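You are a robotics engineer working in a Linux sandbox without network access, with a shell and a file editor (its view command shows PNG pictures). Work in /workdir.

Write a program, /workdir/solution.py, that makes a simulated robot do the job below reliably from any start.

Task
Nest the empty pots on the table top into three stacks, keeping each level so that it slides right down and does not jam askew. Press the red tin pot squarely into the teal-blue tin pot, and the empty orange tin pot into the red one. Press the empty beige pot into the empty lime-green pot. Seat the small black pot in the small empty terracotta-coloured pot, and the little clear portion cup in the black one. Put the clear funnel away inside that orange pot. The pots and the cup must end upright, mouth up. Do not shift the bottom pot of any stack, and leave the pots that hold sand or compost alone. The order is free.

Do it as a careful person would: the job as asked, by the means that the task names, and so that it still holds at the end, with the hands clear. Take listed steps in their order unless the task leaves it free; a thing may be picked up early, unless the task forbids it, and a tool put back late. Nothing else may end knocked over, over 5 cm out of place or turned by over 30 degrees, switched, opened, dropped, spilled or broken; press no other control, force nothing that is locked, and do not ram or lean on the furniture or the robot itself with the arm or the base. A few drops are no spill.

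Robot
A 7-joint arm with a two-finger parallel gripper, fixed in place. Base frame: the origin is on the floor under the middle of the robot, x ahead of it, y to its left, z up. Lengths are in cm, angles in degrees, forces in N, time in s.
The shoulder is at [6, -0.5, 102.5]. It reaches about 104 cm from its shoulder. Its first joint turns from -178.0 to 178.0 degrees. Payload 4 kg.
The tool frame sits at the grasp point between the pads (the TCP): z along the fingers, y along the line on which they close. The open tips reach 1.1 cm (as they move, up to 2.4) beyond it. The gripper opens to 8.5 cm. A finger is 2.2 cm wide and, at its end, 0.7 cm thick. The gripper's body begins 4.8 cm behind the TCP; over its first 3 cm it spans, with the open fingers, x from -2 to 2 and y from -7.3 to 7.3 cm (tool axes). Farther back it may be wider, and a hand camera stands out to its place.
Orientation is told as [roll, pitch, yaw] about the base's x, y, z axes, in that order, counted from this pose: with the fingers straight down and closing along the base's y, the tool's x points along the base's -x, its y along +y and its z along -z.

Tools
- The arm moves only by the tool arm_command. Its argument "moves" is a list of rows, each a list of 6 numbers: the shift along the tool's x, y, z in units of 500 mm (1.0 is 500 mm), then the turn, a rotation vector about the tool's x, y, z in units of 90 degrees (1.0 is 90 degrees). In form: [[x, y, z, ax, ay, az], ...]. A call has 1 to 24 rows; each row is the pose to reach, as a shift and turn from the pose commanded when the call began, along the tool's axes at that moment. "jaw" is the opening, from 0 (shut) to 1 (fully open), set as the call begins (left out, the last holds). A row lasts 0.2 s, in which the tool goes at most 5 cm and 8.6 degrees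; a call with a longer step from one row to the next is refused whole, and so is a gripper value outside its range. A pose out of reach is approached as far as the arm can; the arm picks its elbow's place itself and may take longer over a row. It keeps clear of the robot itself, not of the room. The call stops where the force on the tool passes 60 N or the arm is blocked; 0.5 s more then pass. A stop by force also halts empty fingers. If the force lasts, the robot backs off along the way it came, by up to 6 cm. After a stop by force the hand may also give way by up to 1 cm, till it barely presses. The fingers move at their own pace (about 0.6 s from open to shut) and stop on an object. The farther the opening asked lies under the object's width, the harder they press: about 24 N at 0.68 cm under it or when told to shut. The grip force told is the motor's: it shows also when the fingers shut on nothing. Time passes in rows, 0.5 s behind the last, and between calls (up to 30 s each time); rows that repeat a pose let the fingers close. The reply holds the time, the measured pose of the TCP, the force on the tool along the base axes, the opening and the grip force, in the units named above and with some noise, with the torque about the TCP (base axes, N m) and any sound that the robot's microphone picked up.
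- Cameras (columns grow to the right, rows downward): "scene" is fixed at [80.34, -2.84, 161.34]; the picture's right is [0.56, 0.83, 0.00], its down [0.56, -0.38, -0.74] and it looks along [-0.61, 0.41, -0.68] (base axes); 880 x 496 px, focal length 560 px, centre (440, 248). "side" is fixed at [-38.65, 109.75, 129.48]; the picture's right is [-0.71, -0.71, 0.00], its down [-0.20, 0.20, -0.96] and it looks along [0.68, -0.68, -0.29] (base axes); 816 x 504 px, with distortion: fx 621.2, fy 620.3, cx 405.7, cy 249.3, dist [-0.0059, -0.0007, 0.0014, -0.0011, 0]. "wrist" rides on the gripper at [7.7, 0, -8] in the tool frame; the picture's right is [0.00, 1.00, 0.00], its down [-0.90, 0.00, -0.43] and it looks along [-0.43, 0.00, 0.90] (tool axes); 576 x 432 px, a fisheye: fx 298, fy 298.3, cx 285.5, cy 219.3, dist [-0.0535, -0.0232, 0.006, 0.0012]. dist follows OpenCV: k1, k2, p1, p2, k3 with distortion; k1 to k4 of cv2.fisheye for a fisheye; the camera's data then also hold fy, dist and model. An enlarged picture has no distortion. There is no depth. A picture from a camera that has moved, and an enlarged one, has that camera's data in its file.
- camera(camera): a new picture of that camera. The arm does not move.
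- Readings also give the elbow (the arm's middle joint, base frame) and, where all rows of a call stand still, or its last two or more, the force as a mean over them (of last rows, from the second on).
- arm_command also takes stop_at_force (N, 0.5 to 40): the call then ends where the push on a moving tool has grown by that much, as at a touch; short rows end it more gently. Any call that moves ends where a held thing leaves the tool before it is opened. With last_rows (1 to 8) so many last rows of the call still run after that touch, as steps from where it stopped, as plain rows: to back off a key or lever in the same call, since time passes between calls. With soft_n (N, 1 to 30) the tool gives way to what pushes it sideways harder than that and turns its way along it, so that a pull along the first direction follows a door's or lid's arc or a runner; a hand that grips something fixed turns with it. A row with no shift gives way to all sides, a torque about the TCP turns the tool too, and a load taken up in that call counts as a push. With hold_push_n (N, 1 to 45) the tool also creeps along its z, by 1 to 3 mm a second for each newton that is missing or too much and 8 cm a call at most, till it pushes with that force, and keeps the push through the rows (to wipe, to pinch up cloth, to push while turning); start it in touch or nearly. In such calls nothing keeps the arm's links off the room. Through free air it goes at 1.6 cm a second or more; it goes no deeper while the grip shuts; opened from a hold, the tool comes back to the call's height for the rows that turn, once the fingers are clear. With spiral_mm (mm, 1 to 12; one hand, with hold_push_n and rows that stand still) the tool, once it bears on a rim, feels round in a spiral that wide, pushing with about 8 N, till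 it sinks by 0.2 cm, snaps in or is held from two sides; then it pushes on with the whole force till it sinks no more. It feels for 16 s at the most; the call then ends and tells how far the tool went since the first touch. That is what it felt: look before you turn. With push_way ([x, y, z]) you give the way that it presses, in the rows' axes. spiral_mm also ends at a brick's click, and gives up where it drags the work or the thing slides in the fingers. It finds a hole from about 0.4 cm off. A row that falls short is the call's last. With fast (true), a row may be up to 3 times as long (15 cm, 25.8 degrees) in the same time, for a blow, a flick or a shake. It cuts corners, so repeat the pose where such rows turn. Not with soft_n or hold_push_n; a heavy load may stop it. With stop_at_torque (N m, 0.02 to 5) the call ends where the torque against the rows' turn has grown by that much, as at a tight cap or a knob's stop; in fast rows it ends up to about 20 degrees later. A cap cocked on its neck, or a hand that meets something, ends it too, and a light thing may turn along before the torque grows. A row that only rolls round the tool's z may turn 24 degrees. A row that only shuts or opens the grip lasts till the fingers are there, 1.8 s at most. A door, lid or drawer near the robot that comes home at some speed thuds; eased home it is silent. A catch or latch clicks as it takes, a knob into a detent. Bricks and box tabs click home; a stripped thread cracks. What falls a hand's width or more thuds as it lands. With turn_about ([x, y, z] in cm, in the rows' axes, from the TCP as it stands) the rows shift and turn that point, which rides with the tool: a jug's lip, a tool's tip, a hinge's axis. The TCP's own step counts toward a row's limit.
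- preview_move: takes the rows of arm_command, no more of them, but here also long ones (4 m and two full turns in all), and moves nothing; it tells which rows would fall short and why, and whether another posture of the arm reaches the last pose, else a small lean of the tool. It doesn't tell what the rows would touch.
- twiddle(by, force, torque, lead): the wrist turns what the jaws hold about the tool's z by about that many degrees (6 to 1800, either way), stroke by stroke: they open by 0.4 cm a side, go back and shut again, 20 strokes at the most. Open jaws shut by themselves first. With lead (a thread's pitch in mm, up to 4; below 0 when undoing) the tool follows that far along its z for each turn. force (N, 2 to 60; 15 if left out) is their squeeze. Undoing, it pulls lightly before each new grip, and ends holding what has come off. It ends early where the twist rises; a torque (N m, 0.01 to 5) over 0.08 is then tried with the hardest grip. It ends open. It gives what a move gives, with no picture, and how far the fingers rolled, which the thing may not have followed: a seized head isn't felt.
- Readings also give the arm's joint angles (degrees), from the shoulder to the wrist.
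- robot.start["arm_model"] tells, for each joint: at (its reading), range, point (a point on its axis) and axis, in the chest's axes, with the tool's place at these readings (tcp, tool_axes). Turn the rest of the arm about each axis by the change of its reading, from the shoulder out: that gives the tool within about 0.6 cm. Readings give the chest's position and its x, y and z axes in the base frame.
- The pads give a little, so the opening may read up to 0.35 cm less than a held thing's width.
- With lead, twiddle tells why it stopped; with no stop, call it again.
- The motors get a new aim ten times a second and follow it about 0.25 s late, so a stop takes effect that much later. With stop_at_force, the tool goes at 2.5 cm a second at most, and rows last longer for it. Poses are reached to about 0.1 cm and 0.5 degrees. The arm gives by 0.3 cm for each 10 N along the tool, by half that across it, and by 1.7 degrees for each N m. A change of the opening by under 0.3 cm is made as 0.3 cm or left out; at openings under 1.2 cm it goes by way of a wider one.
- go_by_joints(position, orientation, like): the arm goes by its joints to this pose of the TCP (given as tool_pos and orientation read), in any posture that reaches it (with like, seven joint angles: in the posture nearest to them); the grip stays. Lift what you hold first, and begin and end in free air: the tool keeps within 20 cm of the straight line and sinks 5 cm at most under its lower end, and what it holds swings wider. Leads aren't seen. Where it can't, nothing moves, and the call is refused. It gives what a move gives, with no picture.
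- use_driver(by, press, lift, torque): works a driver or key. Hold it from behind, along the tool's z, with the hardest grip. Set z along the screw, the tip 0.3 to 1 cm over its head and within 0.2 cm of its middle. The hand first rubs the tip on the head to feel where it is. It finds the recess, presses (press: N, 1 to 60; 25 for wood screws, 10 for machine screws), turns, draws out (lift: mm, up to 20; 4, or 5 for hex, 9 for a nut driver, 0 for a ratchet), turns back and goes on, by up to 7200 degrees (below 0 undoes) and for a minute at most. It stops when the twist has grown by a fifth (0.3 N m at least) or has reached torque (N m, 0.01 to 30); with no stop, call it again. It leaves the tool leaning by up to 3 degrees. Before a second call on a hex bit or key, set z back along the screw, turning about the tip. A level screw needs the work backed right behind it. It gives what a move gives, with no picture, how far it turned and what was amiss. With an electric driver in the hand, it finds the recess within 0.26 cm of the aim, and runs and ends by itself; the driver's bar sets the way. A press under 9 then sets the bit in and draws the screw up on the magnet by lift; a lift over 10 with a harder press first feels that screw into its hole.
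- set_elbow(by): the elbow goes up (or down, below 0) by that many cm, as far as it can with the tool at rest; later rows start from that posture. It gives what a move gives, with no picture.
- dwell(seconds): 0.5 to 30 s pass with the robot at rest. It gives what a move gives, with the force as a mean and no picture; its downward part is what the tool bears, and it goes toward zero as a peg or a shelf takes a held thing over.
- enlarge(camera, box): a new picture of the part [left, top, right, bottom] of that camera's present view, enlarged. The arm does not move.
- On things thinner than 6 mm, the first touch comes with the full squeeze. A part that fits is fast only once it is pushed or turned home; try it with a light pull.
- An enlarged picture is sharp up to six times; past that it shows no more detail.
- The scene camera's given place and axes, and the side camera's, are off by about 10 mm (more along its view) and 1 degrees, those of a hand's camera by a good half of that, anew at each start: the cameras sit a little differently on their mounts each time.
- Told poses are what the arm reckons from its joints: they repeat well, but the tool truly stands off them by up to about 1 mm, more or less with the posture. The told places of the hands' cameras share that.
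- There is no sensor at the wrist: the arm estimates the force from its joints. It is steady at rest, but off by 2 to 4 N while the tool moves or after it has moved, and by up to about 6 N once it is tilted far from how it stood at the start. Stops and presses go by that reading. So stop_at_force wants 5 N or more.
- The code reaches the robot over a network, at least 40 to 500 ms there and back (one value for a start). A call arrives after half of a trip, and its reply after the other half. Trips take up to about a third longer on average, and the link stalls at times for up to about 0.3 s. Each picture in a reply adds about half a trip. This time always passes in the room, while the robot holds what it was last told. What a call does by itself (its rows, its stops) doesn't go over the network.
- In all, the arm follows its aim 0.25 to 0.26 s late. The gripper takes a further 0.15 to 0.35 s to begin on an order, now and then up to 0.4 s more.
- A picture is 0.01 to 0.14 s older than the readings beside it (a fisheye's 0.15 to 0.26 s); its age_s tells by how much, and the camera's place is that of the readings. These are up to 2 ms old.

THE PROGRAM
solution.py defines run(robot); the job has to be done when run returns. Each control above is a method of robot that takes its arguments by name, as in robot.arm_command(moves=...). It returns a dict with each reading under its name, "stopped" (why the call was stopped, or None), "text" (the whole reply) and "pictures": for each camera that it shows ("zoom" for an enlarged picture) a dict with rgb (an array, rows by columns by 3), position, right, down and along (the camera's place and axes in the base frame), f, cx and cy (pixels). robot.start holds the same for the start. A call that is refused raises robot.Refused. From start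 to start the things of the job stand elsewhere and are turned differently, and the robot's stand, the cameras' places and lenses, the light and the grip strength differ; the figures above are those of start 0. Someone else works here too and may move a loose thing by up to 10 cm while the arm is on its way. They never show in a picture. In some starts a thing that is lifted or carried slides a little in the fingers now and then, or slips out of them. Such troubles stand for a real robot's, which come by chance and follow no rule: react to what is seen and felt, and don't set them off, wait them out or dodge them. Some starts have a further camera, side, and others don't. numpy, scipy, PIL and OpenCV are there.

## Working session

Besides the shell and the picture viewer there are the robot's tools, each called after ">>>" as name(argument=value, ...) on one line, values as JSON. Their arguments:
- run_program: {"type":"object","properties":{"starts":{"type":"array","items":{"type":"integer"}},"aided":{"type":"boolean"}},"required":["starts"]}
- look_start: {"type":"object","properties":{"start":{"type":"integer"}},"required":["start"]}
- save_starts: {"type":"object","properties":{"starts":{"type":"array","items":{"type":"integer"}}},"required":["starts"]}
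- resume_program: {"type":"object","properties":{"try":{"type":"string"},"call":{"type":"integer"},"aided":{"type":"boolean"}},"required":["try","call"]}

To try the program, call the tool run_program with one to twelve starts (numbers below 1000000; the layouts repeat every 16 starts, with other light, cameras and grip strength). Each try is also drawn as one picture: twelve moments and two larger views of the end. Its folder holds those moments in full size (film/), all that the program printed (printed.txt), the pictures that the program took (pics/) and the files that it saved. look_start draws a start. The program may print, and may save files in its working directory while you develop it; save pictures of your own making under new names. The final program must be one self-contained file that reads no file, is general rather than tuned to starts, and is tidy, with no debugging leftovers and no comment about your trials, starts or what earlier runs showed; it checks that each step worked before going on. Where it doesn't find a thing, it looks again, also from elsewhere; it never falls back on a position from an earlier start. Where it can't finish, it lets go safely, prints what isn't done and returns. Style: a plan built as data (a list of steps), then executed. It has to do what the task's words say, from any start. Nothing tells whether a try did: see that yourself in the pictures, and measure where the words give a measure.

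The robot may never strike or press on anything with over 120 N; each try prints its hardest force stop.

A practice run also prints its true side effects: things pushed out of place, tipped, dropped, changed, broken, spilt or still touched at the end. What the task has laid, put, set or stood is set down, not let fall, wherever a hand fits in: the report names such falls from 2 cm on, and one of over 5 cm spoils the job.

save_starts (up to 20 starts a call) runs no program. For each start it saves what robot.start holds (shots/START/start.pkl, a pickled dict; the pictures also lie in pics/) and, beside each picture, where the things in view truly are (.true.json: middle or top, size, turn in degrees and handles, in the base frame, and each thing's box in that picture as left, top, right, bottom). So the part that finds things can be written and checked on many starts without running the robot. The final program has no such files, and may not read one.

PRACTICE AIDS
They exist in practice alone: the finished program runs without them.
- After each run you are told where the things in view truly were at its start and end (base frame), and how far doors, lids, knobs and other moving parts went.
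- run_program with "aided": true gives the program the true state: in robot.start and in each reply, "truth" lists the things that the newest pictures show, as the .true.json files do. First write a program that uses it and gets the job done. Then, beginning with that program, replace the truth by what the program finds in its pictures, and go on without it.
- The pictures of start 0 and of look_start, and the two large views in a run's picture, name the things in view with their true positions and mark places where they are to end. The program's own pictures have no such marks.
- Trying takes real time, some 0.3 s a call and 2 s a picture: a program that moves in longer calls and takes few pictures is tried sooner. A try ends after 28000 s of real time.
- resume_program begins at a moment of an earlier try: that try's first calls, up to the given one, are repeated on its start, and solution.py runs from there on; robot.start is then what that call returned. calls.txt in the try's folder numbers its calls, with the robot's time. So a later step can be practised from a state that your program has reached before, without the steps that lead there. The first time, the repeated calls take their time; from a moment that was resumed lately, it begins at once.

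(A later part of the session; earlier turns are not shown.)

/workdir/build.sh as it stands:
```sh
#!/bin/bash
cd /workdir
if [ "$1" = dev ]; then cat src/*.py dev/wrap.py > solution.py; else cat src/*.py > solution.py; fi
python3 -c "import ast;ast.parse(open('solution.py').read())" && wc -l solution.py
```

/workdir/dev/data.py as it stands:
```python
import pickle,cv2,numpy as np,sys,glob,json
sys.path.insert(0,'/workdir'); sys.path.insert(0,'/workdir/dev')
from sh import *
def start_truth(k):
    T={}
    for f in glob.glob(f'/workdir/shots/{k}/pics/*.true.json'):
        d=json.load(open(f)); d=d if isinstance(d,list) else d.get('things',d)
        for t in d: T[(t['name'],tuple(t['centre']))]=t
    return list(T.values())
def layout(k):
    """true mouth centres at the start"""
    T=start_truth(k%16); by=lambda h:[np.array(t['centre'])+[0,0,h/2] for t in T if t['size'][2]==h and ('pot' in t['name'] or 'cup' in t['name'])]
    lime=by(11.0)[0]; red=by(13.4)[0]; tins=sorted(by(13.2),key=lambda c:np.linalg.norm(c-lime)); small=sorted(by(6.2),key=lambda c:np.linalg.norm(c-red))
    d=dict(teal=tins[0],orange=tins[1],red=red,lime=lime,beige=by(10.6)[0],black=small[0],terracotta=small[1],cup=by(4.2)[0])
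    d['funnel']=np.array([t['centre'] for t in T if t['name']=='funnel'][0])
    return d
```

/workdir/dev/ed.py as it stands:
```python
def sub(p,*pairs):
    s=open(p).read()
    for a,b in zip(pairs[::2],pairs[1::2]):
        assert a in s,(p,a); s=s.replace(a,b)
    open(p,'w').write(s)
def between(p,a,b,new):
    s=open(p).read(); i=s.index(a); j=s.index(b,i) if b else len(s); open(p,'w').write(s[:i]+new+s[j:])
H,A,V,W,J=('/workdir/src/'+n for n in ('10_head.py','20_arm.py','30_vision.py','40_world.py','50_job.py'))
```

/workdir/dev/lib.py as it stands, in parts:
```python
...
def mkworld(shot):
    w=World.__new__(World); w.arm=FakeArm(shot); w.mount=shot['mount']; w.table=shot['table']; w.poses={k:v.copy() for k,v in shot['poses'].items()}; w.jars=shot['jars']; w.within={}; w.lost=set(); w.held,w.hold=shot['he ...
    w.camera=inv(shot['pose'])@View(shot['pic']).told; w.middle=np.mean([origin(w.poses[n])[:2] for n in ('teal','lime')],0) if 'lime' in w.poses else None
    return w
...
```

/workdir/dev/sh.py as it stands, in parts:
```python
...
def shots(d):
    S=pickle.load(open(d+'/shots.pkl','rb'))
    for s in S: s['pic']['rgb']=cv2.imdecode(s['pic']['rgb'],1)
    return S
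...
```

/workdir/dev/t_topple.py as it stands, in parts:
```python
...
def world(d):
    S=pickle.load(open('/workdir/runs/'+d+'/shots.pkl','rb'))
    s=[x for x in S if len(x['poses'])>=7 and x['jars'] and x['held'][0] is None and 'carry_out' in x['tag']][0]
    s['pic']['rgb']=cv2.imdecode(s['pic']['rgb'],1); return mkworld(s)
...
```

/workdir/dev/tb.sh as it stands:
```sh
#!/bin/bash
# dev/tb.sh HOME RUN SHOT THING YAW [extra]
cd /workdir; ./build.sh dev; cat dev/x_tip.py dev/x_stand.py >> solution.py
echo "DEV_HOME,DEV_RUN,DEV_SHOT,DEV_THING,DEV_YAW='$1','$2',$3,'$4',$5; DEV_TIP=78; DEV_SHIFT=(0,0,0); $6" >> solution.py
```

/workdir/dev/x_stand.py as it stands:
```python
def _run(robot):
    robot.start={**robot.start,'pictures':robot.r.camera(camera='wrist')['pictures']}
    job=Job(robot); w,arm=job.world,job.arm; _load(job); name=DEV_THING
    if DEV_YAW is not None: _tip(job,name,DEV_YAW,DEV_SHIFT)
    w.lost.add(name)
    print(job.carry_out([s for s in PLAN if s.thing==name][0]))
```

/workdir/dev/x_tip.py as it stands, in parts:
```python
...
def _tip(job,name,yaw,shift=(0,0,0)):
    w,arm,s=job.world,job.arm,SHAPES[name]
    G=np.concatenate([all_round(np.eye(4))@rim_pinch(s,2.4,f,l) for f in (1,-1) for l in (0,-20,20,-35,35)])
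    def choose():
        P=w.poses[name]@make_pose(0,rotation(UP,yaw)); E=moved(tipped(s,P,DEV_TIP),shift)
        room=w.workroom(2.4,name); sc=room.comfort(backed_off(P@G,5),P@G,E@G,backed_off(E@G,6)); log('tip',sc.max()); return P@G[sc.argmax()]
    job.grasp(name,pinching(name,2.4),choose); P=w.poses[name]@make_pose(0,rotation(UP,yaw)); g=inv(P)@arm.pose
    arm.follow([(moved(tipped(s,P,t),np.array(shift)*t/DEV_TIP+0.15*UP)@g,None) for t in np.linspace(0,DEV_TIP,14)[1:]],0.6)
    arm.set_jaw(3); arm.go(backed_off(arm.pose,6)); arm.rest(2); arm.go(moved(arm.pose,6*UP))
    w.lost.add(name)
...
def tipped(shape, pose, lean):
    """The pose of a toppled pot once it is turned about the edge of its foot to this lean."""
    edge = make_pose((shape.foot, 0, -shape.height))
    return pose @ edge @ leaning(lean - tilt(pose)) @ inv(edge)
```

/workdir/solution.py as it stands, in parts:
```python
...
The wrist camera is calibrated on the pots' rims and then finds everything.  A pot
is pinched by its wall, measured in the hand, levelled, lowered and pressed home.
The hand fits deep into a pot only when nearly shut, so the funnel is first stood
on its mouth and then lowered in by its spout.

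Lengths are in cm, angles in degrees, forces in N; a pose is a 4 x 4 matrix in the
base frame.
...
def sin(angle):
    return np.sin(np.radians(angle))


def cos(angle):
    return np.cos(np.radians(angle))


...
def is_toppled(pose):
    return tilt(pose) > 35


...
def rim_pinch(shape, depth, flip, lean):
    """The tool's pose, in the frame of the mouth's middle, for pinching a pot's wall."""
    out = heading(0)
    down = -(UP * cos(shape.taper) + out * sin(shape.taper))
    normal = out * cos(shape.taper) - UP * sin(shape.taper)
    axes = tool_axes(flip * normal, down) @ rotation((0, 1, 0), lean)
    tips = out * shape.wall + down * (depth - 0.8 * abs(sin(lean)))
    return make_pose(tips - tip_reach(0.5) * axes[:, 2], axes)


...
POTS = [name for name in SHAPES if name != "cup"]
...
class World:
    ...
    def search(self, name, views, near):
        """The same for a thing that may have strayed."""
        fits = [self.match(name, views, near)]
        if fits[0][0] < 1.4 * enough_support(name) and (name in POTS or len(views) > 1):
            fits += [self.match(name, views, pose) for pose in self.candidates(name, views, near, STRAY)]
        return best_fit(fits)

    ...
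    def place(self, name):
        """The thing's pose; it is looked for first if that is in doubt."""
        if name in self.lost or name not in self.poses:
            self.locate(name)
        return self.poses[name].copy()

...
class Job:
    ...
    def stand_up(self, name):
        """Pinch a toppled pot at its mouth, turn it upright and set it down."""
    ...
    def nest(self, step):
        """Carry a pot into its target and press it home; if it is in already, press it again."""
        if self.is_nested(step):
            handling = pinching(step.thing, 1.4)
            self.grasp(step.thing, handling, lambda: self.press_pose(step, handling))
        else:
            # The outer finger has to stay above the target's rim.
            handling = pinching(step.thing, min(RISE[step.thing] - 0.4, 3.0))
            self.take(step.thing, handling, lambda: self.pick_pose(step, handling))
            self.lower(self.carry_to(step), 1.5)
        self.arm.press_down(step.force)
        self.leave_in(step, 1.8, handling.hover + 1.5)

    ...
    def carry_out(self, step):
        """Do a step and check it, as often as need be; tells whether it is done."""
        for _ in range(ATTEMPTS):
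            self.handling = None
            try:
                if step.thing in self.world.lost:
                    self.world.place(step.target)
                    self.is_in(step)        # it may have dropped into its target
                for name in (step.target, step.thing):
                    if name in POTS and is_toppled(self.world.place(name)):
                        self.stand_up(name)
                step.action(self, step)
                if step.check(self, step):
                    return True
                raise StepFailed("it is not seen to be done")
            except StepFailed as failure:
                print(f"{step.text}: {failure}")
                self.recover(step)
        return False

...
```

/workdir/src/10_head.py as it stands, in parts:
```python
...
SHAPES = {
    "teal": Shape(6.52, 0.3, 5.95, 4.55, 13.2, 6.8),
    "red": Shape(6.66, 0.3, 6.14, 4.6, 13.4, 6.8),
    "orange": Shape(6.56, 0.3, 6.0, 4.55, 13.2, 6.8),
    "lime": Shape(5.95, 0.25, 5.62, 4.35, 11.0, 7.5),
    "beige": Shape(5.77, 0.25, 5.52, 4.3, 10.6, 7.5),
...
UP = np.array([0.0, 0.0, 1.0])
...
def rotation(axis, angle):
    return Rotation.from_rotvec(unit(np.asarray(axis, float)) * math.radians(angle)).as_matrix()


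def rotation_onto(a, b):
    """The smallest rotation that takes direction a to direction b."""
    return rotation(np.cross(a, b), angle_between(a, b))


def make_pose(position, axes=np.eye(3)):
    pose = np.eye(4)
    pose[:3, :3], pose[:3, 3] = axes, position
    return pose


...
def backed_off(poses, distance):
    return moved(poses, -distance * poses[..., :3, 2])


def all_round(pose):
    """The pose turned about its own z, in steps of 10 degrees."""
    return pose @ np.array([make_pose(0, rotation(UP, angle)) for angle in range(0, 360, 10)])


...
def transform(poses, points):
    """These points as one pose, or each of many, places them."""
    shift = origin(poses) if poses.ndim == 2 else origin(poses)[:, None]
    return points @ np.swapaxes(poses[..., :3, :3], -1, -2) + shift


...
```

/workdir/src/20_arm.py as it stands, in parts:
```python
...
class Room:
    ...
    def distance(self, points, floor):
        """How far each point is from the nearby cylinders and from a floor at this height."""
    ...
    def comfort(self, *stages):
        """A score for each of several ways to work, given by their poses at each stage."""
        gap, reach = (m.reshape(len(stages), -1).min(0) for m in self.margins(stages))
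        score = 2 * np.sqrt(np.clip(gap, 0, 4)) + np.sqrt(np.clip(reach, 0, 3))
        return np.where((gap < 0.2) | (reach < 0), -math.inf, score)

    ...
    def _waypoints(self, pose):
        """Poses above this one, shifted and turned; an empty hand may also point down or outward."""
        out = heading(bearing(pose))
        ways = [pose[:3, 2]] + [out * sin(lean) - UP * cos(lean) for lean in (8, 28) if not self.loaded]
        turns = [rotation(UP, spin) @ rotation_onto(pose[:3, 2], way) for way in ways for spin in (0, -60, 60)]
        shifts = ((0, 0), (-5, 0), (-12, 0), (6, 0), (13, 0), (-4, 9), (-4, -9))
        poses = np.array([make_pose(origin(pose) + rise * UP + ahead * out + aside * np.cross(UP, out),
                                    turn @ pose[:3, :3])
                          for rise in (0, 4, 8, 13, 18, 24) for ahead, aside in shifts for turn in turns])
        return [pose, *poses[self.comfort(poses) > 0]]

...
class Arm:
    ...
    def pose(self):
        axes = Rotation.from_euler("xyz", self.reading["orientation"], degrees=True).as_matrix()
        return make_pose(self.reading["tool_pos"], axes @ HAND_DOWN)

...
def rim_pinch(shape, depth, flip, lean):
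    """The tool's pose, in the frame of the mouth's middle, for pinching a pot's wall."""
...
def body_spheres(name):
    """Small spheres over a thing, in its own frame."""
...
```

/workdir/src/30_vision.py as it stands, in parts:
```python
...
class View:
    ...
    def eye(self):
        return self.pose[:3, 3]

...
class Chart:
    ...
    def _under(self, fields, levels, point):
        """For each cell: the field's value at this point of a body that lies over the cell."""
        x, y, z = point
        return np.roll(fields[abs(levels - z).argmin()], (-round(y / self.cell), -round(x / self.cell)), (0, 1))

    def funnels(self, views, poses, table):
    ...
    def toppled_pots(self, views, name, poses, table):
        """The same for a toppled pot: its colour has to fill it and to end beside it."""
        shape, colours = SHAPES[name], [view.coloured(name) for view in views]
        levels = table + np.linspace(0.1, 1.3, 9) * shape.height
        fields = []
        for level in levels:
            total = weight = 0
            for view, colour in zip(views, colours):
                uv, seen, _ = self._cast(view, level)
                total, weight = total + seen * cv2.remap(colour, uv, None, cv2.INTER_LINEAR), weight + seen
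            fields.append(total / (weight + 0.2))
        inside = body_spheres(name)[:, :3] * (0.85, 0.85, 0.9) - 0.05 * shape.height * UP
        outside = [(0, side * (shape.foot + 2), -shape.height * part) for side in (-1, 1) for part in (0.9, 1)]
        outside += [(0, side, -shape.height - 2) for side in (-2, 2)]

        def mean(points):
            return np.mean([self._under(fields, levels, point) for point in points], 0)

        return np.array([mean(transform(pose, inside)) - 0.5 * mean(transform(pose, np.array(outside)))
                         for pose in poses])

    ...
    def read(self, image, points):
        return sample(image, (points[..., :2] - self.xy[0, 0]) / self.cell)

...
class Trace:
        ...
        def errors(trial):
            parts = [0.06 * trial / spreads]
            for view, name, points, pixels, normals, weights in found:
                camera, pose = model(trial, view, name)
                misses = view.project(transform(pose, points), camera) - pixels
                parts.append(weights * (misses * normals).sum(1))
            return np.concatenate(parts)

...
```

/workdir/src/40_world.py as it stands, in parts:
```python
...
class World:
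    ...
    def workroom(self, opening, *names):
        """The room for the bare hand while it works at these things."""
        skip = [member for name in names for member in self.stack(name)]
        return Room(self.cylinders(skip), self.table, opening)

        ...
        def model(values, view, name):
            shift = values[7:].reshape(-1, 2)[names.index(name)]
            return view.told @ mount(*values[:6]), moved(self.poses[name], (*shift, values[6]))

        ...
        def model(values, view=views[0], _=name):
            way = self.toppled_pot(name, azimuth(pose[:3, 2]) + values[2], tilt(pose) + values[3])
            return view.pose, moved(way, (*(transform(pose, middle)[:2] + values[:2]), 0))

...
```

>>> resume_program(try="047_start86", call=144, aided=true)

```text
start 86: the program ran to its end; ended at 359 s after 13 calls; force stops 0; side effects: store pot tipped; store pot is still touched; picture: runs/052_start86/film.png
truly, at the start (base frame, cm): tin plant pot middle [51.0, 34.8, 91.7], turned -25.0 degrees; tin plant pot middle [29.7, 29.7, 91.6], turned 135.0 degrees; tin plant pot middle [43.8, 13.0, 91.6], turned 49.0 degrees; fibre plant pot middle [49.9, 51.1, 90.3], turned 135.0 degrees; fibre plant pot middle [35.4, 45.3, 90.5], turned 135.0 degrees; spare nursery pot middle [65.1, 32.5, 88.1], turned 135.0 degrees; spare nursery pot middle [18.4, 63.6, 88.1], turned 135.0 degrees; portion cup middle [11.3, 58.0, 87.1], turned 135.0 degrees; funnel middle [24.4, 51.2, 86.6], turned 100.0 degrees; pebble middle [16.0, 41.7, 90.9], turned -57.0 degrees; terrarium middle [7.9, 41.9, 98.5], turned 135.0 degrees; pebble middle [6.9, 44.4, 91.0], turned -176.0 degrees; cork stopper middle [10.8, 24.4, 87.2], turned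 135.0 degrees; cork stopper middle [21.3, 15.6, 87.2], turned -175.0 degrees; pebble middle [21.3, 50.1, 85.9], turned 173.0 degrees; planting stick middle [28.9, 15.6, 85.2], turned 99.0 degrees
truly, at the end (base frame, cm): tin plant pot middle [29.3, 29.2, 95.5], turned -57.0 degrees; tin plant pot middle [29.3, 29.2, 91.6], turned 138.0 degrees; tin plant pot middle [29.3, 29.2, 98.4], turned 56.0 degrees; fibre plant pot middle [35.5, 45.2, 93.1], turned -155.0 degrees; fibre plant pot middle [35.5, 45.2, 90.5], turned 134.0 degrees; spare nursery pot middle [61.9, 33.2, 89.3], turned 126.0 degrees; spare nursery pot middle [18.4, 63.6, 88.1], turned 135.0 degrees; portion cup middle [11.3, 58.0, 87.1], turned 135.0 degrees; funnel middle [24.4, 51.2, 86.6], turned 100.0 degrees; planting stick middle [55.7, 39.2, 85.2], turned 105.0 degrees; moss scrap middle [65.8, 54.8, 85.5], turned -157.0 degrees; pebble middle [76.5, 46.6, 91.0], turned -92.0 degrees; terrarium middle [75.2, 49.1, 98.5], turned 135.0 degrees; creeping fig plant middle [54.6, 62.2, 87.6], turned 135.0 degrees; stray moss clump middle [41.1, 59.9, 85.6], turned -156.0 degrees; moss clump middle [65.3, 64.1, 89.9], turned 35.0 degrees
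    ~~~~^^^^^^^^^^^^^^^^
  File "solution.py", line 399, in _arrive
    raise StepFailed("the move was stopped: " + self.reading["stopped"])
<run_path>.StepFailed: the move was stopped: stopped in row 18: the arm was blocked (forearm on something outside); the commanded pose is now the measured one
```

```bash
cd /workdir && cat runs/052*/log.txt | cut -c1-150 | sed 's/  */ /g' | head -40
```

```text
tip -inf
 345.0 #0 track black 1 True [0.51] [65.0, 32.45, 91.31] err [-0.1, -0.05, 0.11] tilt 0.0/0
 351.6 #1 track black 1 True [0.48] [65.0, 32.44, 91.31] err [-0.1, -0.06, 0.11] tilt 0.0/0
 354.3 #1 grasp z 91.47 F [1.3, -0.8, 1.7] w 0.56 27.5 
 358.6 #1 !! arm_command [1.0, -0.2, 0.7]
 358.6 #1 SHORT [2.05, 19.11] goal [56.27, 34.09, 87.13] x [-0.17, -0.99, 0.0] z [0.95, -0.16, -0.27] room [7.99] j [92.9, 60.4, 63.7, 104.7, -2.8,
Traceback (most recent call last):
 File "solution.py", line 1829, in run
 try: _run(Spy(robot))
 ~~~~^^^^^^^^^^^^
 File "solution.py", line 1859, in _run
 if DEV_YAW is not None: _tip(job,name,DEV_YAW,DEV_SHIFT)
 ~~~~^^^^^^^^^^^^^^^^^^^^^^^^^^^^
 File "solution.py", line 1846, in _tip
 arm.follow([(moved(tipped(s,P,t),np.array(shift)*t/DEV_TIP+0.15*UP)@g,None) for t in np.linspace(0,DEV_TIP,14)[1:]],0.6)
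 ~~~~~~~~~~^^^^^^^^^^^^^^^^^^^^^^^^^^^^^^^^^^^^^^^^^^^^^^^^^^^^^^^^^^^^^^^^^^^^^^^^^^^^^^^^^^^^^^^^^^^^^^^^^^^^^^^^^^^^^^
 File "solution.py", line 391, in follow
 self._arrive(chunk, step, turn)
 ~~~~~~~~~~~~^^^^^^^^^^^^^^^^^^^
 File "solution.py", line 1814, in _arrive
 try: return _arr(s,poses,*a,**k)
 ~~~~^^^^^^^^^^^^^^^^
 File "solution.py", line 399, in _arrive
 raise StepFailed("the move was stopped: " + self.reading["stopped"])
<run_path>.StepFailed: the move was stopped: stopped in row 18: the arm was blocked (forearm on something outside); the commanded pose is now the meas
```

```bash
cd /workdir && sed -i "s/log('tip',sc.max()); return/log('tip',sc.max()); assert sc.max()>0; return/; s/for l in (0,-20,20,-35,35)/for l in (0,-20,20,-35,35,-48,48)/" dev/x_tip.py && dev/tb.sh 047_start86 047_start86 35 black 170 "DEV_TIP=58"
```

```text
1831 solution.py
```

>>> resume_program(try="047_start86", call=144, aided=true)

```text
start 86: the program ran to its end; ended at 347 s after 10 calls; force stops 0; side effects: none; picture: runs/053_start86/film.png
truly, at the start (base frame, cm): tin plant pot middle [51.0, 34.8, 91.7], turned -25.0 degrees; tin plant pot middle [29.7, 29.7, 91.6], turned 135.0 degrees; tin plant pot middle [43.8, 13.0, 91.6], turned 49.0 degrees; fibre plant pot middle [49.9, 51.1, 90.3], turned 135.0 degrees; fibre plant pot middle [35.4, 45.3, 90.5], turned 135.0 degrees; spare nursery pot middle [65.1, 32.5, 88.1], turned 135.0 degrees; spare nursery pot middle [18.4, 63.6, 88.1], turned 135.0 degrees; portion cup middle [11.3, 58.0, 87.1], turned 135.0 degrees; funnel middle [24.4, 51.2, 86.6], turned 100.0 degrees; pebble middle [16.0, 41.7, 90.9], turned -57.0 degrees; terrarium middle [7.9, 41.9, 98.5], turned 135.0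 degrees; pebble middle [6.9, 44.4, 91.0], turned -176.0 degrees; cork stopper middle [10.8, 24.4, 87.2], turned 135.0 degrees; cork stopper middle [21.3, 15.6, 87.2], turned -175.0 degrees; pebble middle [21.3, 50.1, 85.9], turned 173.0 degrees; planting stick middle [28.9, 15.6, 85.2], turned 99.0 degrees
truly, at the end (base frame, cm): tin plant pot middle [29.7, 29.7, 95.5], turned -60.0 degrees; tin plant pot middle [29.7, 29.7, 91.6], turned 136.0 degrees; tin plant pot middle [29.7, 29.7, 98.4], turned 54.0 degrees; fibre plant pot middle [35.5, 45.2, 93.1], turned -155.0 degrees; fibre plant pot middle [35.5, 45.2, 90.5], turned 134.0 degrees; spare nursery pot middle [63.5, 34.8, 88.1], turned 141.0 degrees; spare nursery pot middle [18.4, 63.6, 88.1], turned 135.0 degrees; portion cup middle [11.3, 58.0, 87.1], turned 135.0 degrees; funnel middle [24.4, 51.2, 86.6], turned 100.0 degrees; planting stick middle [55.7, 39.2, 85.2], turned 105.0 degrees; pebble middle [76.5, 46.6, 91.0], turned -92.0 degrees; terrarium middle [75.2, 49.1, 98.5], turned 135.0 degrees; moss scrap middle [65.8, 54.8, 85.5], turned -157.0 degrees; pebble middle [79.3, 55.1, 90.6], turned -87.0 degrees; pebble middle [77.3, 57.0, 90.9], turned 163.0 degrees; moss clump middle [68.2, 63.6, 87.6], turned 156.0 degrees
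nv(P)@arm.pose
    ~~~~~~~~~^^^^^^^^^^^^^^^^^^^^^^^^^^^^^^^^
  File "solution.py", line 1770, in g
    try: r=f(self,*a,**k)
           ~^^^^^^^^^^^^^
  File "solution.py", line 1488, in grasp
    raise StepFailed("it is not between the fingers")
<run_path>.StepFailed: it is not between the fingers
```

```bash
cd /workdir && cat runs/053*/log.txt | cut -c1-150 | sed 's/  */ /g' | head -40
```

```text
tip 4.77
 339.3 #0 track black 1 True [0.65] [65.22, 32.35, 91.31] err [0.12, -0.15, 0.11] tilt 0.0/0
 345.9 #1 track black 1 True [0.34, 0.66] [63.76, 34.59, 91.31] err [0.26, -0.21, 0.11] tilt 0.0/0
Traceback (most recent call last):
 File "solution.py", line 1829, in run
 try: _run(Spy(robot))
 ~~~~^^^^^^^^^^^^
 File "solution.py", line 1859, in _run
 if DEV_YAW is not None: _tip(job,name,DEV_YAW,DEV_SHIFT)
 ~~~~^^^^^^^^^^^^^^^^^^^^^^^^^^^^
 File "solution.py", line 1845, in _tip
 job.grasp(name,pinching(name,2.4),choose); P=w.poses[name]@make_pose(0,rotation(UP,yaw)); g=inv(P)@arm.pose
 ~~~~~~~~~^^^^^^^^^^^^^^^^^^^^^^^^^^^^^^^^
 File "solution.py", line 1770, in g
 try: r=f(self,*a,**k)
 ~^^^^^^^^^^^^^
 File "solution.py", line 1488, in grasp
 raise StepFailed("it is not between the fingers")
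<run_path>.StepFailed: it is not between the fingers
```

```bash
cd /workdir && python3 - <<'EOF'
import sys; sys.path.insert(0,'dev')
from ed import *
sub(A,'''    tips = out * shape.wall + down * (depth - 0.8 * abs(sin(lean)))
''','''    aside = (axes[:, 2] / cos(lean) - down) * depth / 2     # centres leaning fingers on the curved wall
    tips = out * shape.wall + down * (depth - 0.8 * abs(sin(lean))) + aside
''')
EOF
dev/tb.sh 047_start86 047_start86 35 black 170 "DEV_TIP=58"; sed -i 's/rim_pinch(s,2.4,f,l)/rim_pinch(s,1.8,f,l)/' dev/x_tip.py solution.py
```

```text
1832 solution.py
```

>>> resume_program(try="047_start86", call=144, aided=true)

```text
start 86: the program ran to its end; ended at 1654 s after 463 calls; force stops 0; side effects: store pot tipped; picture: runs/054_start86/film.png
truly, at the start (base frame, cm): tin plant pot middle [51.0, 34.8, 91.7], turned -25.0 degrees; tin plant pot middle [29.7, 29.7, 91.6], turned 135.0 degrees; tin plant pot middle [43.8, 13.0, 91.6], turned 49.0 degrees; fibre plant pot middle [49.9, 51.1, 90.3], turned 135.0 degrees; fibre plant pot middle [35.4, 45.3, 90.5], turned 135.0 degrees; spare nursery pot middle [65.1, 32.5, 88.1], turned 135.0 degrees; spare nursery pot middle [18.4, 63.6, 88.1], turned 135.0 degrees; portion cup middle [11.3, 58.0, 87.1], turned 135.0 degrees; funnel middle [24.4, 51.2, 86.6], turned 100.0 degrees; pebble middle [16.0, 41.7, 90.9], turned -57.0 degrees; terrarium middle [7.9, 41.9, 98.5], turned 135.0 degrees; pebble middle [6.9, 44.4, 91.0], turned -176.0 degrees; cork stopper middle [10.8, 24.4, 87.2], turned 135.0 degrees; cork stopper middle [21.3, 15.6, 87.2], turned -175.0 degrees; pebble middle [21.3, 50.1, 85.9], turned 173.0 degrees; planting stick middle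 [28.9, 15.6, 85.2], turned 99.0 degrees
truly, at the end (base frame, cm): tin plant pot middle [29.7, 29.7, 95.5], turned -60.0 degrees; tin plant pot middle [29.7, 29.7, 91.6], turned 136.0 degrees; tin plant pot middle [29.7, 29.7, 98.4], turned 54.0 degrees; fibre plant pot middle [35.5, 45.2, 93.1], turned -155.0 degrees; fibre plant pot middle [35.5, 45.2, 90.5], turned 134.0 degrees; spare nursery pot middle [58.0, 24.5, 3.3], turned -34.0 degrees; spare nursery pot middle [18.4, 63.6, 88.1], turned 135.0 degrees; portion cup middle [11.3, 58.0, 87.1], turned 135.0 degrees; funnel middle [24.4, 51.2, 86.6], turned 100.0 degrees; cork stopper middle [21.3, 15.6, 87.2], turned -175.0 degrees; cork stopper middle [10.8, 24.4, 87.2], turned 135.0 degrees; planting stick middle [28.9, 15.6, 85.2], turned 99.0 degrees; pebble middle [16.0, 41.7, 90.9], turned -57.0 degrees; terrarium middle [7.9, 41.9, 98.5], turned 135.0 degrees; pebble middle [6.9, 44.4, 91.0], turned -176.0 degrees; pebble middle [21.3, 50.1, 85.9], turned 173.0 degrees
seat the black pot in the terracotta one: the black pot is not to be seen
seat the black pot in the terracotta one: the black pot is not to be seen
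seat the black pot in the terracotta one: the black pot is not to be seen
seat the black pot in the terracotta one: the black pot is not to be seen
False
```

```bash
cd /workdir && cat runs/054*/log.txt | cut -c1-150 | sed 's/  */ /g' | head -40
```

```text
tip 4.73
 338.1 #0 track black 1 True [0.65] [65.22, 32.38, 91.31] err [0.12, -0.12, 0.11] tilt 0.0/0
 344.6 #1 track black 1 True [0.6] [65.26, 32.38, 91.31] err [0.16, -0.12, 0.11] tilt 0.0/0
 347.4 #1 grasp z 91.68 F [2.2, 0.7, 0.6] w 0.78 28.9 
 361.6 #1 !! dwell ['thud'] [1.4, 0.6, 1.4]
 363.5 #1 == STEP seat the black pot in the terracotta one
 381.2 #3 nested black 2 0.0 shift [-11.99, -12.51, 0.21] err [-11.77, -12.67, 2.62] tilt 1.2/0
 381.2 #3 within black False [0.04, -0.01] rise 0.0 off 56.1 err [46.86, -31.22, 0.11] tilt 0.0/0
 381.2 #3 locate black
 393.6 #4 track black 1 False [0.02] [65.26, 32.38, 91.31] err [46.86, -31.22, 0.11] tilt 0.0/0
 397.9 #5 track black 2 False [0.02, 0.02, -0.04, -0.05] [65.26, 32.38, 91.31] err [46.86, -31.22, 0.11] tilt 0.0/0
 406.2 #6 track black 3 False [0.02, -0.04, -0.04, -0.04] [65.26, 32.38, 91.31] err [46.86, -31.22, 0.11] tilt 0.0/0
 406.2 #6 sweep
 473.8 #16 track black 1 False [0.04, 0.14, 0.11, 0.09] [-4.9, 15.94, 91.31] err [-23.3, -47.66, 0.11] tilt 0.0/0
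 477.9 #17 track black 2 False [0.03, 0.17, 0.12, 0.08] [-4.9, 15.94, 91.31] err [-23.3, -47.66, 0.11] tilt 0.0/0
 487.4 #18 track black 3 False [0.04, 0.09, 0.08, 0.07] [-4.9, 15.94, 91.31] err [-23.3, -47.66, 0.11] tilt 0.0/0
 517.0 #19 track black 1 False [0.01, 0.27, 0.15] [59.0, -16.46, 91.31] err [40.6, -80.06, 0.11] tilt 0.0/0
 522.3 #20 track black 2 False [0.01, 0.14, 0.11, 0.11] [59.0, -16.46, 91.31] err [40.6, -80.06, 0.11] tilt 0.0/0
 531.5 #21 track black 3 False [0.01, 0.11, 0.1, 0.09] [59.0, -16.46, 91.31] err [40.6, -80.06, 0.11] tilt 0.0/0
 542.2 #22 track black 1 False [0.01, 0.19] [68.3, -17.06, 91.31] err [49.9, -80.66, 0.11] tilt 0.0/0
 546.1 #23 track black 2 False [0.01, 0.11, 0.01, -0.02] [68.3, -17.06, 91.31] err [49.9, -80.66, 0.11] tilt 0.0/0
 553.9 #24 track black 3 False [0.01, 0.15, -0.02, -0.07] [68.3, -17.06, 91.31] err [49.9, -80.66, 0.11] tilt 0.0/0
 580.0 #25 track black 1 False [0.09, 0.11, 0.11, 0.1] [9.76, 12.68, 88.69] err [-7.1, -48.26, 0.16] tilt 82.0/0
 584.9 #26 track black 2 False [0.07, 0.11, 0.07, 0.07] [9.76, 12.68, 88.69] err [-7.1, -48.26, 0.16] tilt 82.0/0
 584.9 #26 NOROUTE [7.09, 21.85, 100.77] [0.27, -0.42, -0.87] [10.03, 21.71, 101.57] [0.11, -0.41, -0.91] [3.85, 5.41] [2.81, 1.92]
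 584.9 #26 NOROUTE [7.09, 21.85, 100.77] [0.27, -0.42, -0.87] [13.38, 21.49, 101.57] [-0.11, -0.41, -0.91] [3.85, 4.51] [2.81, 2.81]
 599.6 #27 track black 3 False [0.04, 0.06, 0.02, 0.01] [9.76, 12.68, 88.69] err [-7.1, -48.26, 0.16] tilt 82.0/0
 615.7 #28 track black 1 False [0.07, 0.13, 0.11, 0.07] [-0.92, 20.15, 88.69] err [-21.8, -45.26, 0.16] tilt 82.0/0
 623.9 #28 SHORT [5.18, 64.35] goal [-5.7, 37.09, 125.62] x [0.59, 0.81, 0.02] z [-0.1, 0.1, -0.99] room [1.74] j [57.5, 21.3, -76.7, 65.5, 17.
 641.1 #29 track black 2 False [0.01, 0.1, 0.09, 0.08] [-0.92, 20.15, 88.69] err [-21.8, -45.26, 0.16] tilt 82.0/0
 641.1 #29 NOROUTE [-2.92, 26.12, 100.84] [-0.01, -0.51, -0.86] [3.17, 22.78, 100.77] [-0.46, -0.27, -0.85] [2.96, 4.73] [2.79, 2.13]
 654.5 #30 track black 3 False [-0.02, 0.08, 0.08, 0.07] [-0.92, 20.15, 88.69] err [-21.8, -45.26, 0.16] tilt 82.0/0
 668.5 #31 track black 1 False [0.03, 0.2, 0.17, 0.07] [12.88, 16.41, 91.39] err [-4.4, -45.26, 1.14] tilt 46.0/0
 675.4 #32 track black 2 False [0.03, 0.09, 0.07, 0.07] [12.88, 16.41, 91.39] err [-4.4, -45.26, 1.14] tilt 46.0/0
 675.4 #32 NOROUTE [21.74, 13.83, 101.04] [-0.51, 0.29, -0.81] [11.94, 24.56, 102.52] [0.11, -0.4, -0.91] [4.39, 3.74] [1.64, 3.38]
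 686.0 #33 track black 3 False [0.02, 0.08, 0.06, 0.04] [12.88, 16.41, 91.39] err [-4.4, -45.26, 1.14] tilt 46.0/0
 686.0 #33 RECOVER <run_path>.StepFailed: the black pot is not to be seen
 710.4 #35 nested black 2 0.0 shift [0.89, -0.3, -0.7] err [1.43, -0.61, 1.74] tilt 7.8/0
 710.4 #35 within black False [-0.05, 0.02] rise 0.0 off 56.1 err [46.86, -31.22, 0.11] tilt 0.0/0
 710.4 #35 locate black
```

```bash
cd /workdir && python3 - <<'EOF'
import sys; sys.path.insert(0,'/workdir/dev')
from lib import *
exec(open('dev/x_tip.py').read())
S=shots('/workdir/runs/047_start86')
for name,k in (('orange',23),('black',35),('beige',29)):
    w=mkworld(S[k]); s=SHAPES[name]; out=[]
    G=np.concatenate([all_round(np.eye(4))@rim_pinch(s,1.8,f,l) for f in (1,-1) for l in (0,-20,20,-35,35,-48,48)])
    for yaw in range(0,360,20):
        P=w.poses[name]@make_pose(0,rotation(UP,yaw)); E=tipped(s,P,81)
        room=w.workroom(2.4,name); sc=room.comfort(backed_off(P@G,5),P@G,E@G,backed_off(E@G,6))
        gap=room.distance(transform(E,body_spheres(name)[:,:3]),0).min()
        if sc.max()>0 and gap>0.5: out.append((yaw,round(sc.max(),1),round(gap,1)))
    print(name,[tuple(map(float,o)) for o in out])
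EOF
```

```text
orange [(80.0, 5.7, 4.2), (180.0, 2.7, 4.2), (220.0, 5.7, 11.5), (240.0, 5.7, 85.4), (260.0, 5.7, 85.4), (280.0, 5.7, 85.4), (300.0, 5.5, 85.4)]
black [(120.0, 4.7, 1.6), (140.0, 4.3, 4.6), (200.0, 2.8, 8.5), (260.0, 4.2, 9.4), (280.0, 4.8, 8.4), (300.0, 5.2, 7.1), (320.0, 4.5, 5.9)]
beige [(140.0, 3.2, 1.4), (280.0, 5.7, 5.3), (300.0, 5.7, 3.8)]
```

```bash
cd /workdir && dev/tb.sh 047_start86 047_start86 23 orange 80 "DEV_TIP=82
_pt=pinching_toppled
def pinching_toppled(n):
    h=_pt(n); return Handling([(g,c) for g,c in h.grips if c>1.5],h.free,h.holding,h.hover)"
```

```text
1832 solution.py
```

>>> resume_program(try="047_start86", call=83, aided=true)

```text
start 86: the program ran to its end; ended at 398 s after 81 calls; force stops 0; side effects: none; picture: runs/055_start86/film.png
truly, at the start (base frame, cm): tin plant pot middle [51.0, 34.8, 91.7], turned -25.0 degrees; tin plant pot middle [29.7, 29.7, 91.6], turned 135.0 degrees; tin plant pot middle [43.8, 13.0, 91.6], turned 49.0 degrees; fibre plant pot middle [49.9, 51.1, 90.3], turned 135.0 degrees; fibre plant pot middle [35.4, 45.3, 90.5], turned 135.0 degrees; spare nursery pot middle [65.1, 32.5, 88.1], turned 135.0 degrees; spare nursery pot middle [18.4, 63.6, 88.1], turned 135.0 degrees; portion cup middle [11.3, 58.0, 87.1], turned 135.0 degrees; funnel middle [24.4, 51.2, 86.6], turned 100.0 degrees; pebble middle [16.0, 41.7, 90.9], turned -57.0 degrees; terrarium middle [7.9, 41.9, 98.5], turned 135.0 degrees; pebble middle [6.9, 44.4, 91.0], turned -176.0 degrees; cork stopper middle [10.8, 24.4, 87.2], turned 135.0 degrees; cork stopper middle [21.3, 15.6, 87.2], turned -175.0 degrees; pebble middle [21.3, 50.1, 85.9], turned 173.0 degrees; planting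 stick middle [28.9, 15.6, 85.2], turned 99.0 degrees
truly, at the end (base frame, cm): tin plant pot middle [29.7, 29.7, 95.5], turned -61.0 degrees; tin plant pot middle [29.7, 29.7, 91.6], turned 135.0 degrees; tin plant pot middle [29.7, 29.7, 97.7], turned 93.0 degrees; fibre plant pot middle [49.9, 51.1, 90.3], turned 135.0 degrees; fibre plant pot middle [35.4, 45.3, 90.5], turned 135.0 degrees; spare nursery pot middle [65.1, 32.5, 88.1], turned 135.0 degrees; spare nursery pot middle [18.4, 63.6, 88.1], turned 135.0 degrees; portion cup middle [11.3, 58.0, 87.1], turned 135.0 degrees; funnel middle [24.4, 51.2, 86.6], turned 100.0 degrees; planting stick middle [28.9, 15.6, 85.2], turned 99.0 degrees; cork stopper middle [21.3, 15.6, 87.2], turned -175.0 degrees; pebble middle [16.0, 41.7, 90.9], turned -57.0 degrees; cork stopper middle [10.8, 24.4, 87.2], turned 135.0 degrees; planting stick middle [55.7, 39.2, 85.2], turned 105.0 degrees; terrarium middle [7.9, 41.9, 98.5], turned 135.0 degrees; pebble middle [21.3, 50.1, 85.9], turned 173.0 degrees
True
```

```bash
cd /workdir && cat runs/055*/log.txt | cut -c1-130 | sed 's/  */ /g' | head -32
```

```text
tip 5.61
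 209.6 #0 track orange 1 True [0.69] [44.01, 12.86, 98.31] err [0.21, -0.14, 0.11] tilt 0.0/0
 217.6 #1 track orange 1 True [0.7] [44.02, 12.85, 98.31] err [0.22, -0.15, 0.11] tilt 0.0/0
 220.5 #1 grasp z 98.71 F [0.6, -1.2, 1.7] w 0.65 28.2 
 239.6 #1 == STEP press the orange pot into the red one
 245.6 #1 SHORT [8.88, 13.05] goal [22.57, 33.24, 117.07] x [0.5, 0.87, 0.01] z [0.46, -0.26, -0.85] room [4.32] j [86.9, 8.
 258.7 #3 nested orange 2 0.0 shift [-0.21, 0.65, -0.81] err [0.03, 0.92, 5.49] tilt 3.3/0
 258.7 #3 within orange False [0.03, 0.05] rise -3.98 off 22.06 err [-2.28, -10.15, 1.21] tilt 0.0/82
 258.7 #3 locate orange
 270.3 #4 track orange 1 False [-0.0, 0.19, 0.06] [44.02, 12.85, 98.31] err [-2.28, -10.15, 1.21] tilt 0.0/82
 274.4 #5 track orange 2 True [-0.01, 0.52, 0.15, 0.1] [47.65, 29.32, 91.57] err [-0.01, -0.06, 0.09] tilt 81.5/82
 281.1 #5 pose to take it score 12.57 of 21 at [50.74, 28.45, 96.83] tilt 50.25
 292.4 #6 track orange 1 True [0.47] [47.77, 29.37, 91.57] err [0.25, -0.04, 0.09] tilt 81.5/82
 301.4 #7 track orange 1 True [0.44] [47.76, 29.23, 91.57] err [0.3, -0.2, 0.09] tilt 81.5/82
 304.0 #7 grasp z 96.91 F [-1.8, -1.5, 0.7] w 0.56 27.1 
 307.8 #8 held 0.43 [0.2, 0.0, -0.3] 0.0 err [0.36, -0.13, 0.36] tilt 81.4/79
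 307.8 #8 take z 103.87 F [-0.5, -0.8, -3.4] w 0.56 26.9 err [0.36, -0.13, 0.36] tilt 81.4/79
 307.8 #8 pose to set it down score 8.73 of 47 at [51.41, 19.09, 98.54] tilt 50.34
 324.1 #8 !! arm_command [1.4, 1.4, 2.6]
 324.1 #8 lower z 98.92 F [1.4, 1.4, 2.6] w 0.53 26.6 err [0.19, -0.18, 0.39] tilt 0.1/1
 326.2 #8 opened z 98.92 F [1.1, 1.7, 2.1] w 2.6 0.0 err [0.18, -0.38, 0.49] tilt 0.1/0
 328.6 #8 locate orange
 333.3 #9 track orange 1 True [0.7] [46.55, 23.06, 98.31] err [0.15, -0.14, 0.11] tilt 0.0/0
 335.6 #9 pose to take it score 12.13 of 267 at [44.47, 28.77, 98.94] tilt 6.8
 342.9 #10 track orange 1 True [0.58] [46.52, 23.1, 98.31] err [0.12, -0.1, 0.11] tilt 0.0/0
 349.2 #11 track orange 1 True [0.62] [46.54, 23.15, 98.31] err [0.14, -0.05, 0.11] tilt 0.0/0
 352.0 #11 grasp z 98.89 F [-0.7, -2.1, -0.6] w 0.43 26.2 
 355.8 #12 held 0.57 [0.3, 0.0, -0.1] 0.0 err [0.15, 0.09, 0.21] tilt 0.1/1
 355.8 #12 take z 105.93 F [-0.8, 0.2, -2.2] w 0.43 25.5 err [0.15, 0.09, 0.21] tilt 0.1/1
 355.8 #12 pose to put it in score 5.73 of 20 at [27.44, 35.31, 105.02] tilt 6.8
 363.0 #13 held 0.57 [0.0, 0.0, 0.0] 0.0 err [0.11, 0.12, 0.24] tilt 0.1/1
 363.0 #13 track red 1 True [0.58] [29.77, 29.78, 102.29] err [0.01, -0.11, 0.09] tilt 0.9/0
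```

```bash
cd /workdir && python3 - <<'EOF'
import sys; sys.path.insert(0,'dev')
from ed import *
sub(J,'''                for name in (step.target, step.thing):
                    if name in POTS and is_toppled(self.world.place(name)):
                        self.stand_up(name)
''','')
sub(J,'''        """Carry a pot into its target and press it home; if it is in already, press it again."""
''','''        """Carry a pot into its target and press it home; if it is in already, press it again."""
        if is_toppled(self.world.place(step.thing)):
            self.stand_up(step.thing)
''')
sub(H,'''is pinched by its wall, measured in the hand, levelled, lowered and pressed home.
The hand fits deep into a pot only when nearly shut, so the funnel is first stood
on its mouth and then lowered in by its spout.
''','''is pinched by its wall, measured in the hand, levelled, lowered and pressed home.
The hand fits deep into a pot only when nearly shut, so the funnel is first stood
on its mouth and then lowered in by its spout.  Each step is checked by a look and
tried again if need be; a pot that has toppled is stood up first.
''')
EOF
./build.sh; awk 'length>110{print FILENAME":"FNR": "length}' src/*.py; python3 - <<'EOF'
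import ast,re,collections
src=open('/workdir/solution.py').read(); t=ast.parse(src)
names=collections.Counter(re.findall(r'[A-Za-z_]\w*',src))
defs=[n.name for n in ast.walk(t) if isinstance(n,(ast.FunctionDef,ast.ClassDef))]
defs+=[x.id for n in ast.walk(t) if isinstance(n,ast.Assign) for tg in n.targets for x in ast.walk(tg) if isinstance(x,ast.Name)]
defs+=[a.arg for n in ast.walk(t) if isinstance(n,ast.arguments) for a in n.args]
defs+=[(a.asname or a.name) for n in ast.walk(t) if isinstance(n,(ast.Import,ast.ImportFrom)) for a in n.names]
print('once:',[d for d in set(defs) if names[d]<2])
for f in ast.walk(t):
    if isinstance(f,ast.FunctionDef):
        st={x.id for x in ast.walk(f) if isinstance(x,ast.Name) and isinstance(x.ctx,ast.Store)}|{a.arg for a in f.args.args}
        ld={x.id for x in ast.walk(f) if isinstance(x,ast.Name) and isinstance(x.ctx,ast.Load)}
        u=st-ld-{'_','self'}
        if u: print(f.name,u)
print([l for l in src.splitlines() if re.search(r'truth|open\(|pickle|start \d|trial|debug|TODO',l)])
EOF
```

```text
1749 solution.py
src/20_arm.py:104: 111
src/30_vision.py:163: 112
src/30_vision.py:189: 111
once: ['__add__', '__getitem__', 'run']
['        def errors(trial):', '            parts = [0.06 * trial / spreads]', '                camera, pose = model(trial, view, name)']
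```

```bash
cd /workdir && python3 - <<'EOF'
import sys; sys.path.insert(0,'dev')
from ed import *
sub(A,'''        turns = [rotation(UP, spin) @ rotation_onto(pose[:3, 2], way) for way in ways for spin in (0, -60, 60)]
''','''        turns = [rotation(UP, spin) @ rotation_onto(pose[:3, 2], way)
                 for way in ways for spin in (0, -60, 60)]
''')
sub(V,'''        return np.roll(fields[abs(levels - z).argmin()], (-round(y / self.cell), -round(x / self.cell)), (0, 1))
''','''        field = fields[abs(levels - z).argmin()]
        return np.roll(field, (-round(y / self.cell), -round(x / self.cell)), (0, 1))
''','''        outside = [(0, side * (shape.foot + 2), -shape.height * part) for side in (-1, 1) for part in (0.9, 1)]
''','''        outside = [(0, side * (shape.foot + 2), -shape.height * part)
                   for side in (-1, 1) for part in (0.9, 1)]
''','def errors(trial):','def errors(guess):','0.06 * trial / spreads','0.06 * guess / spreads','model(trial, view, name)','model(guess, view, name)')
EOF
./build.sh dev
```

```text
1835 solution.py
```

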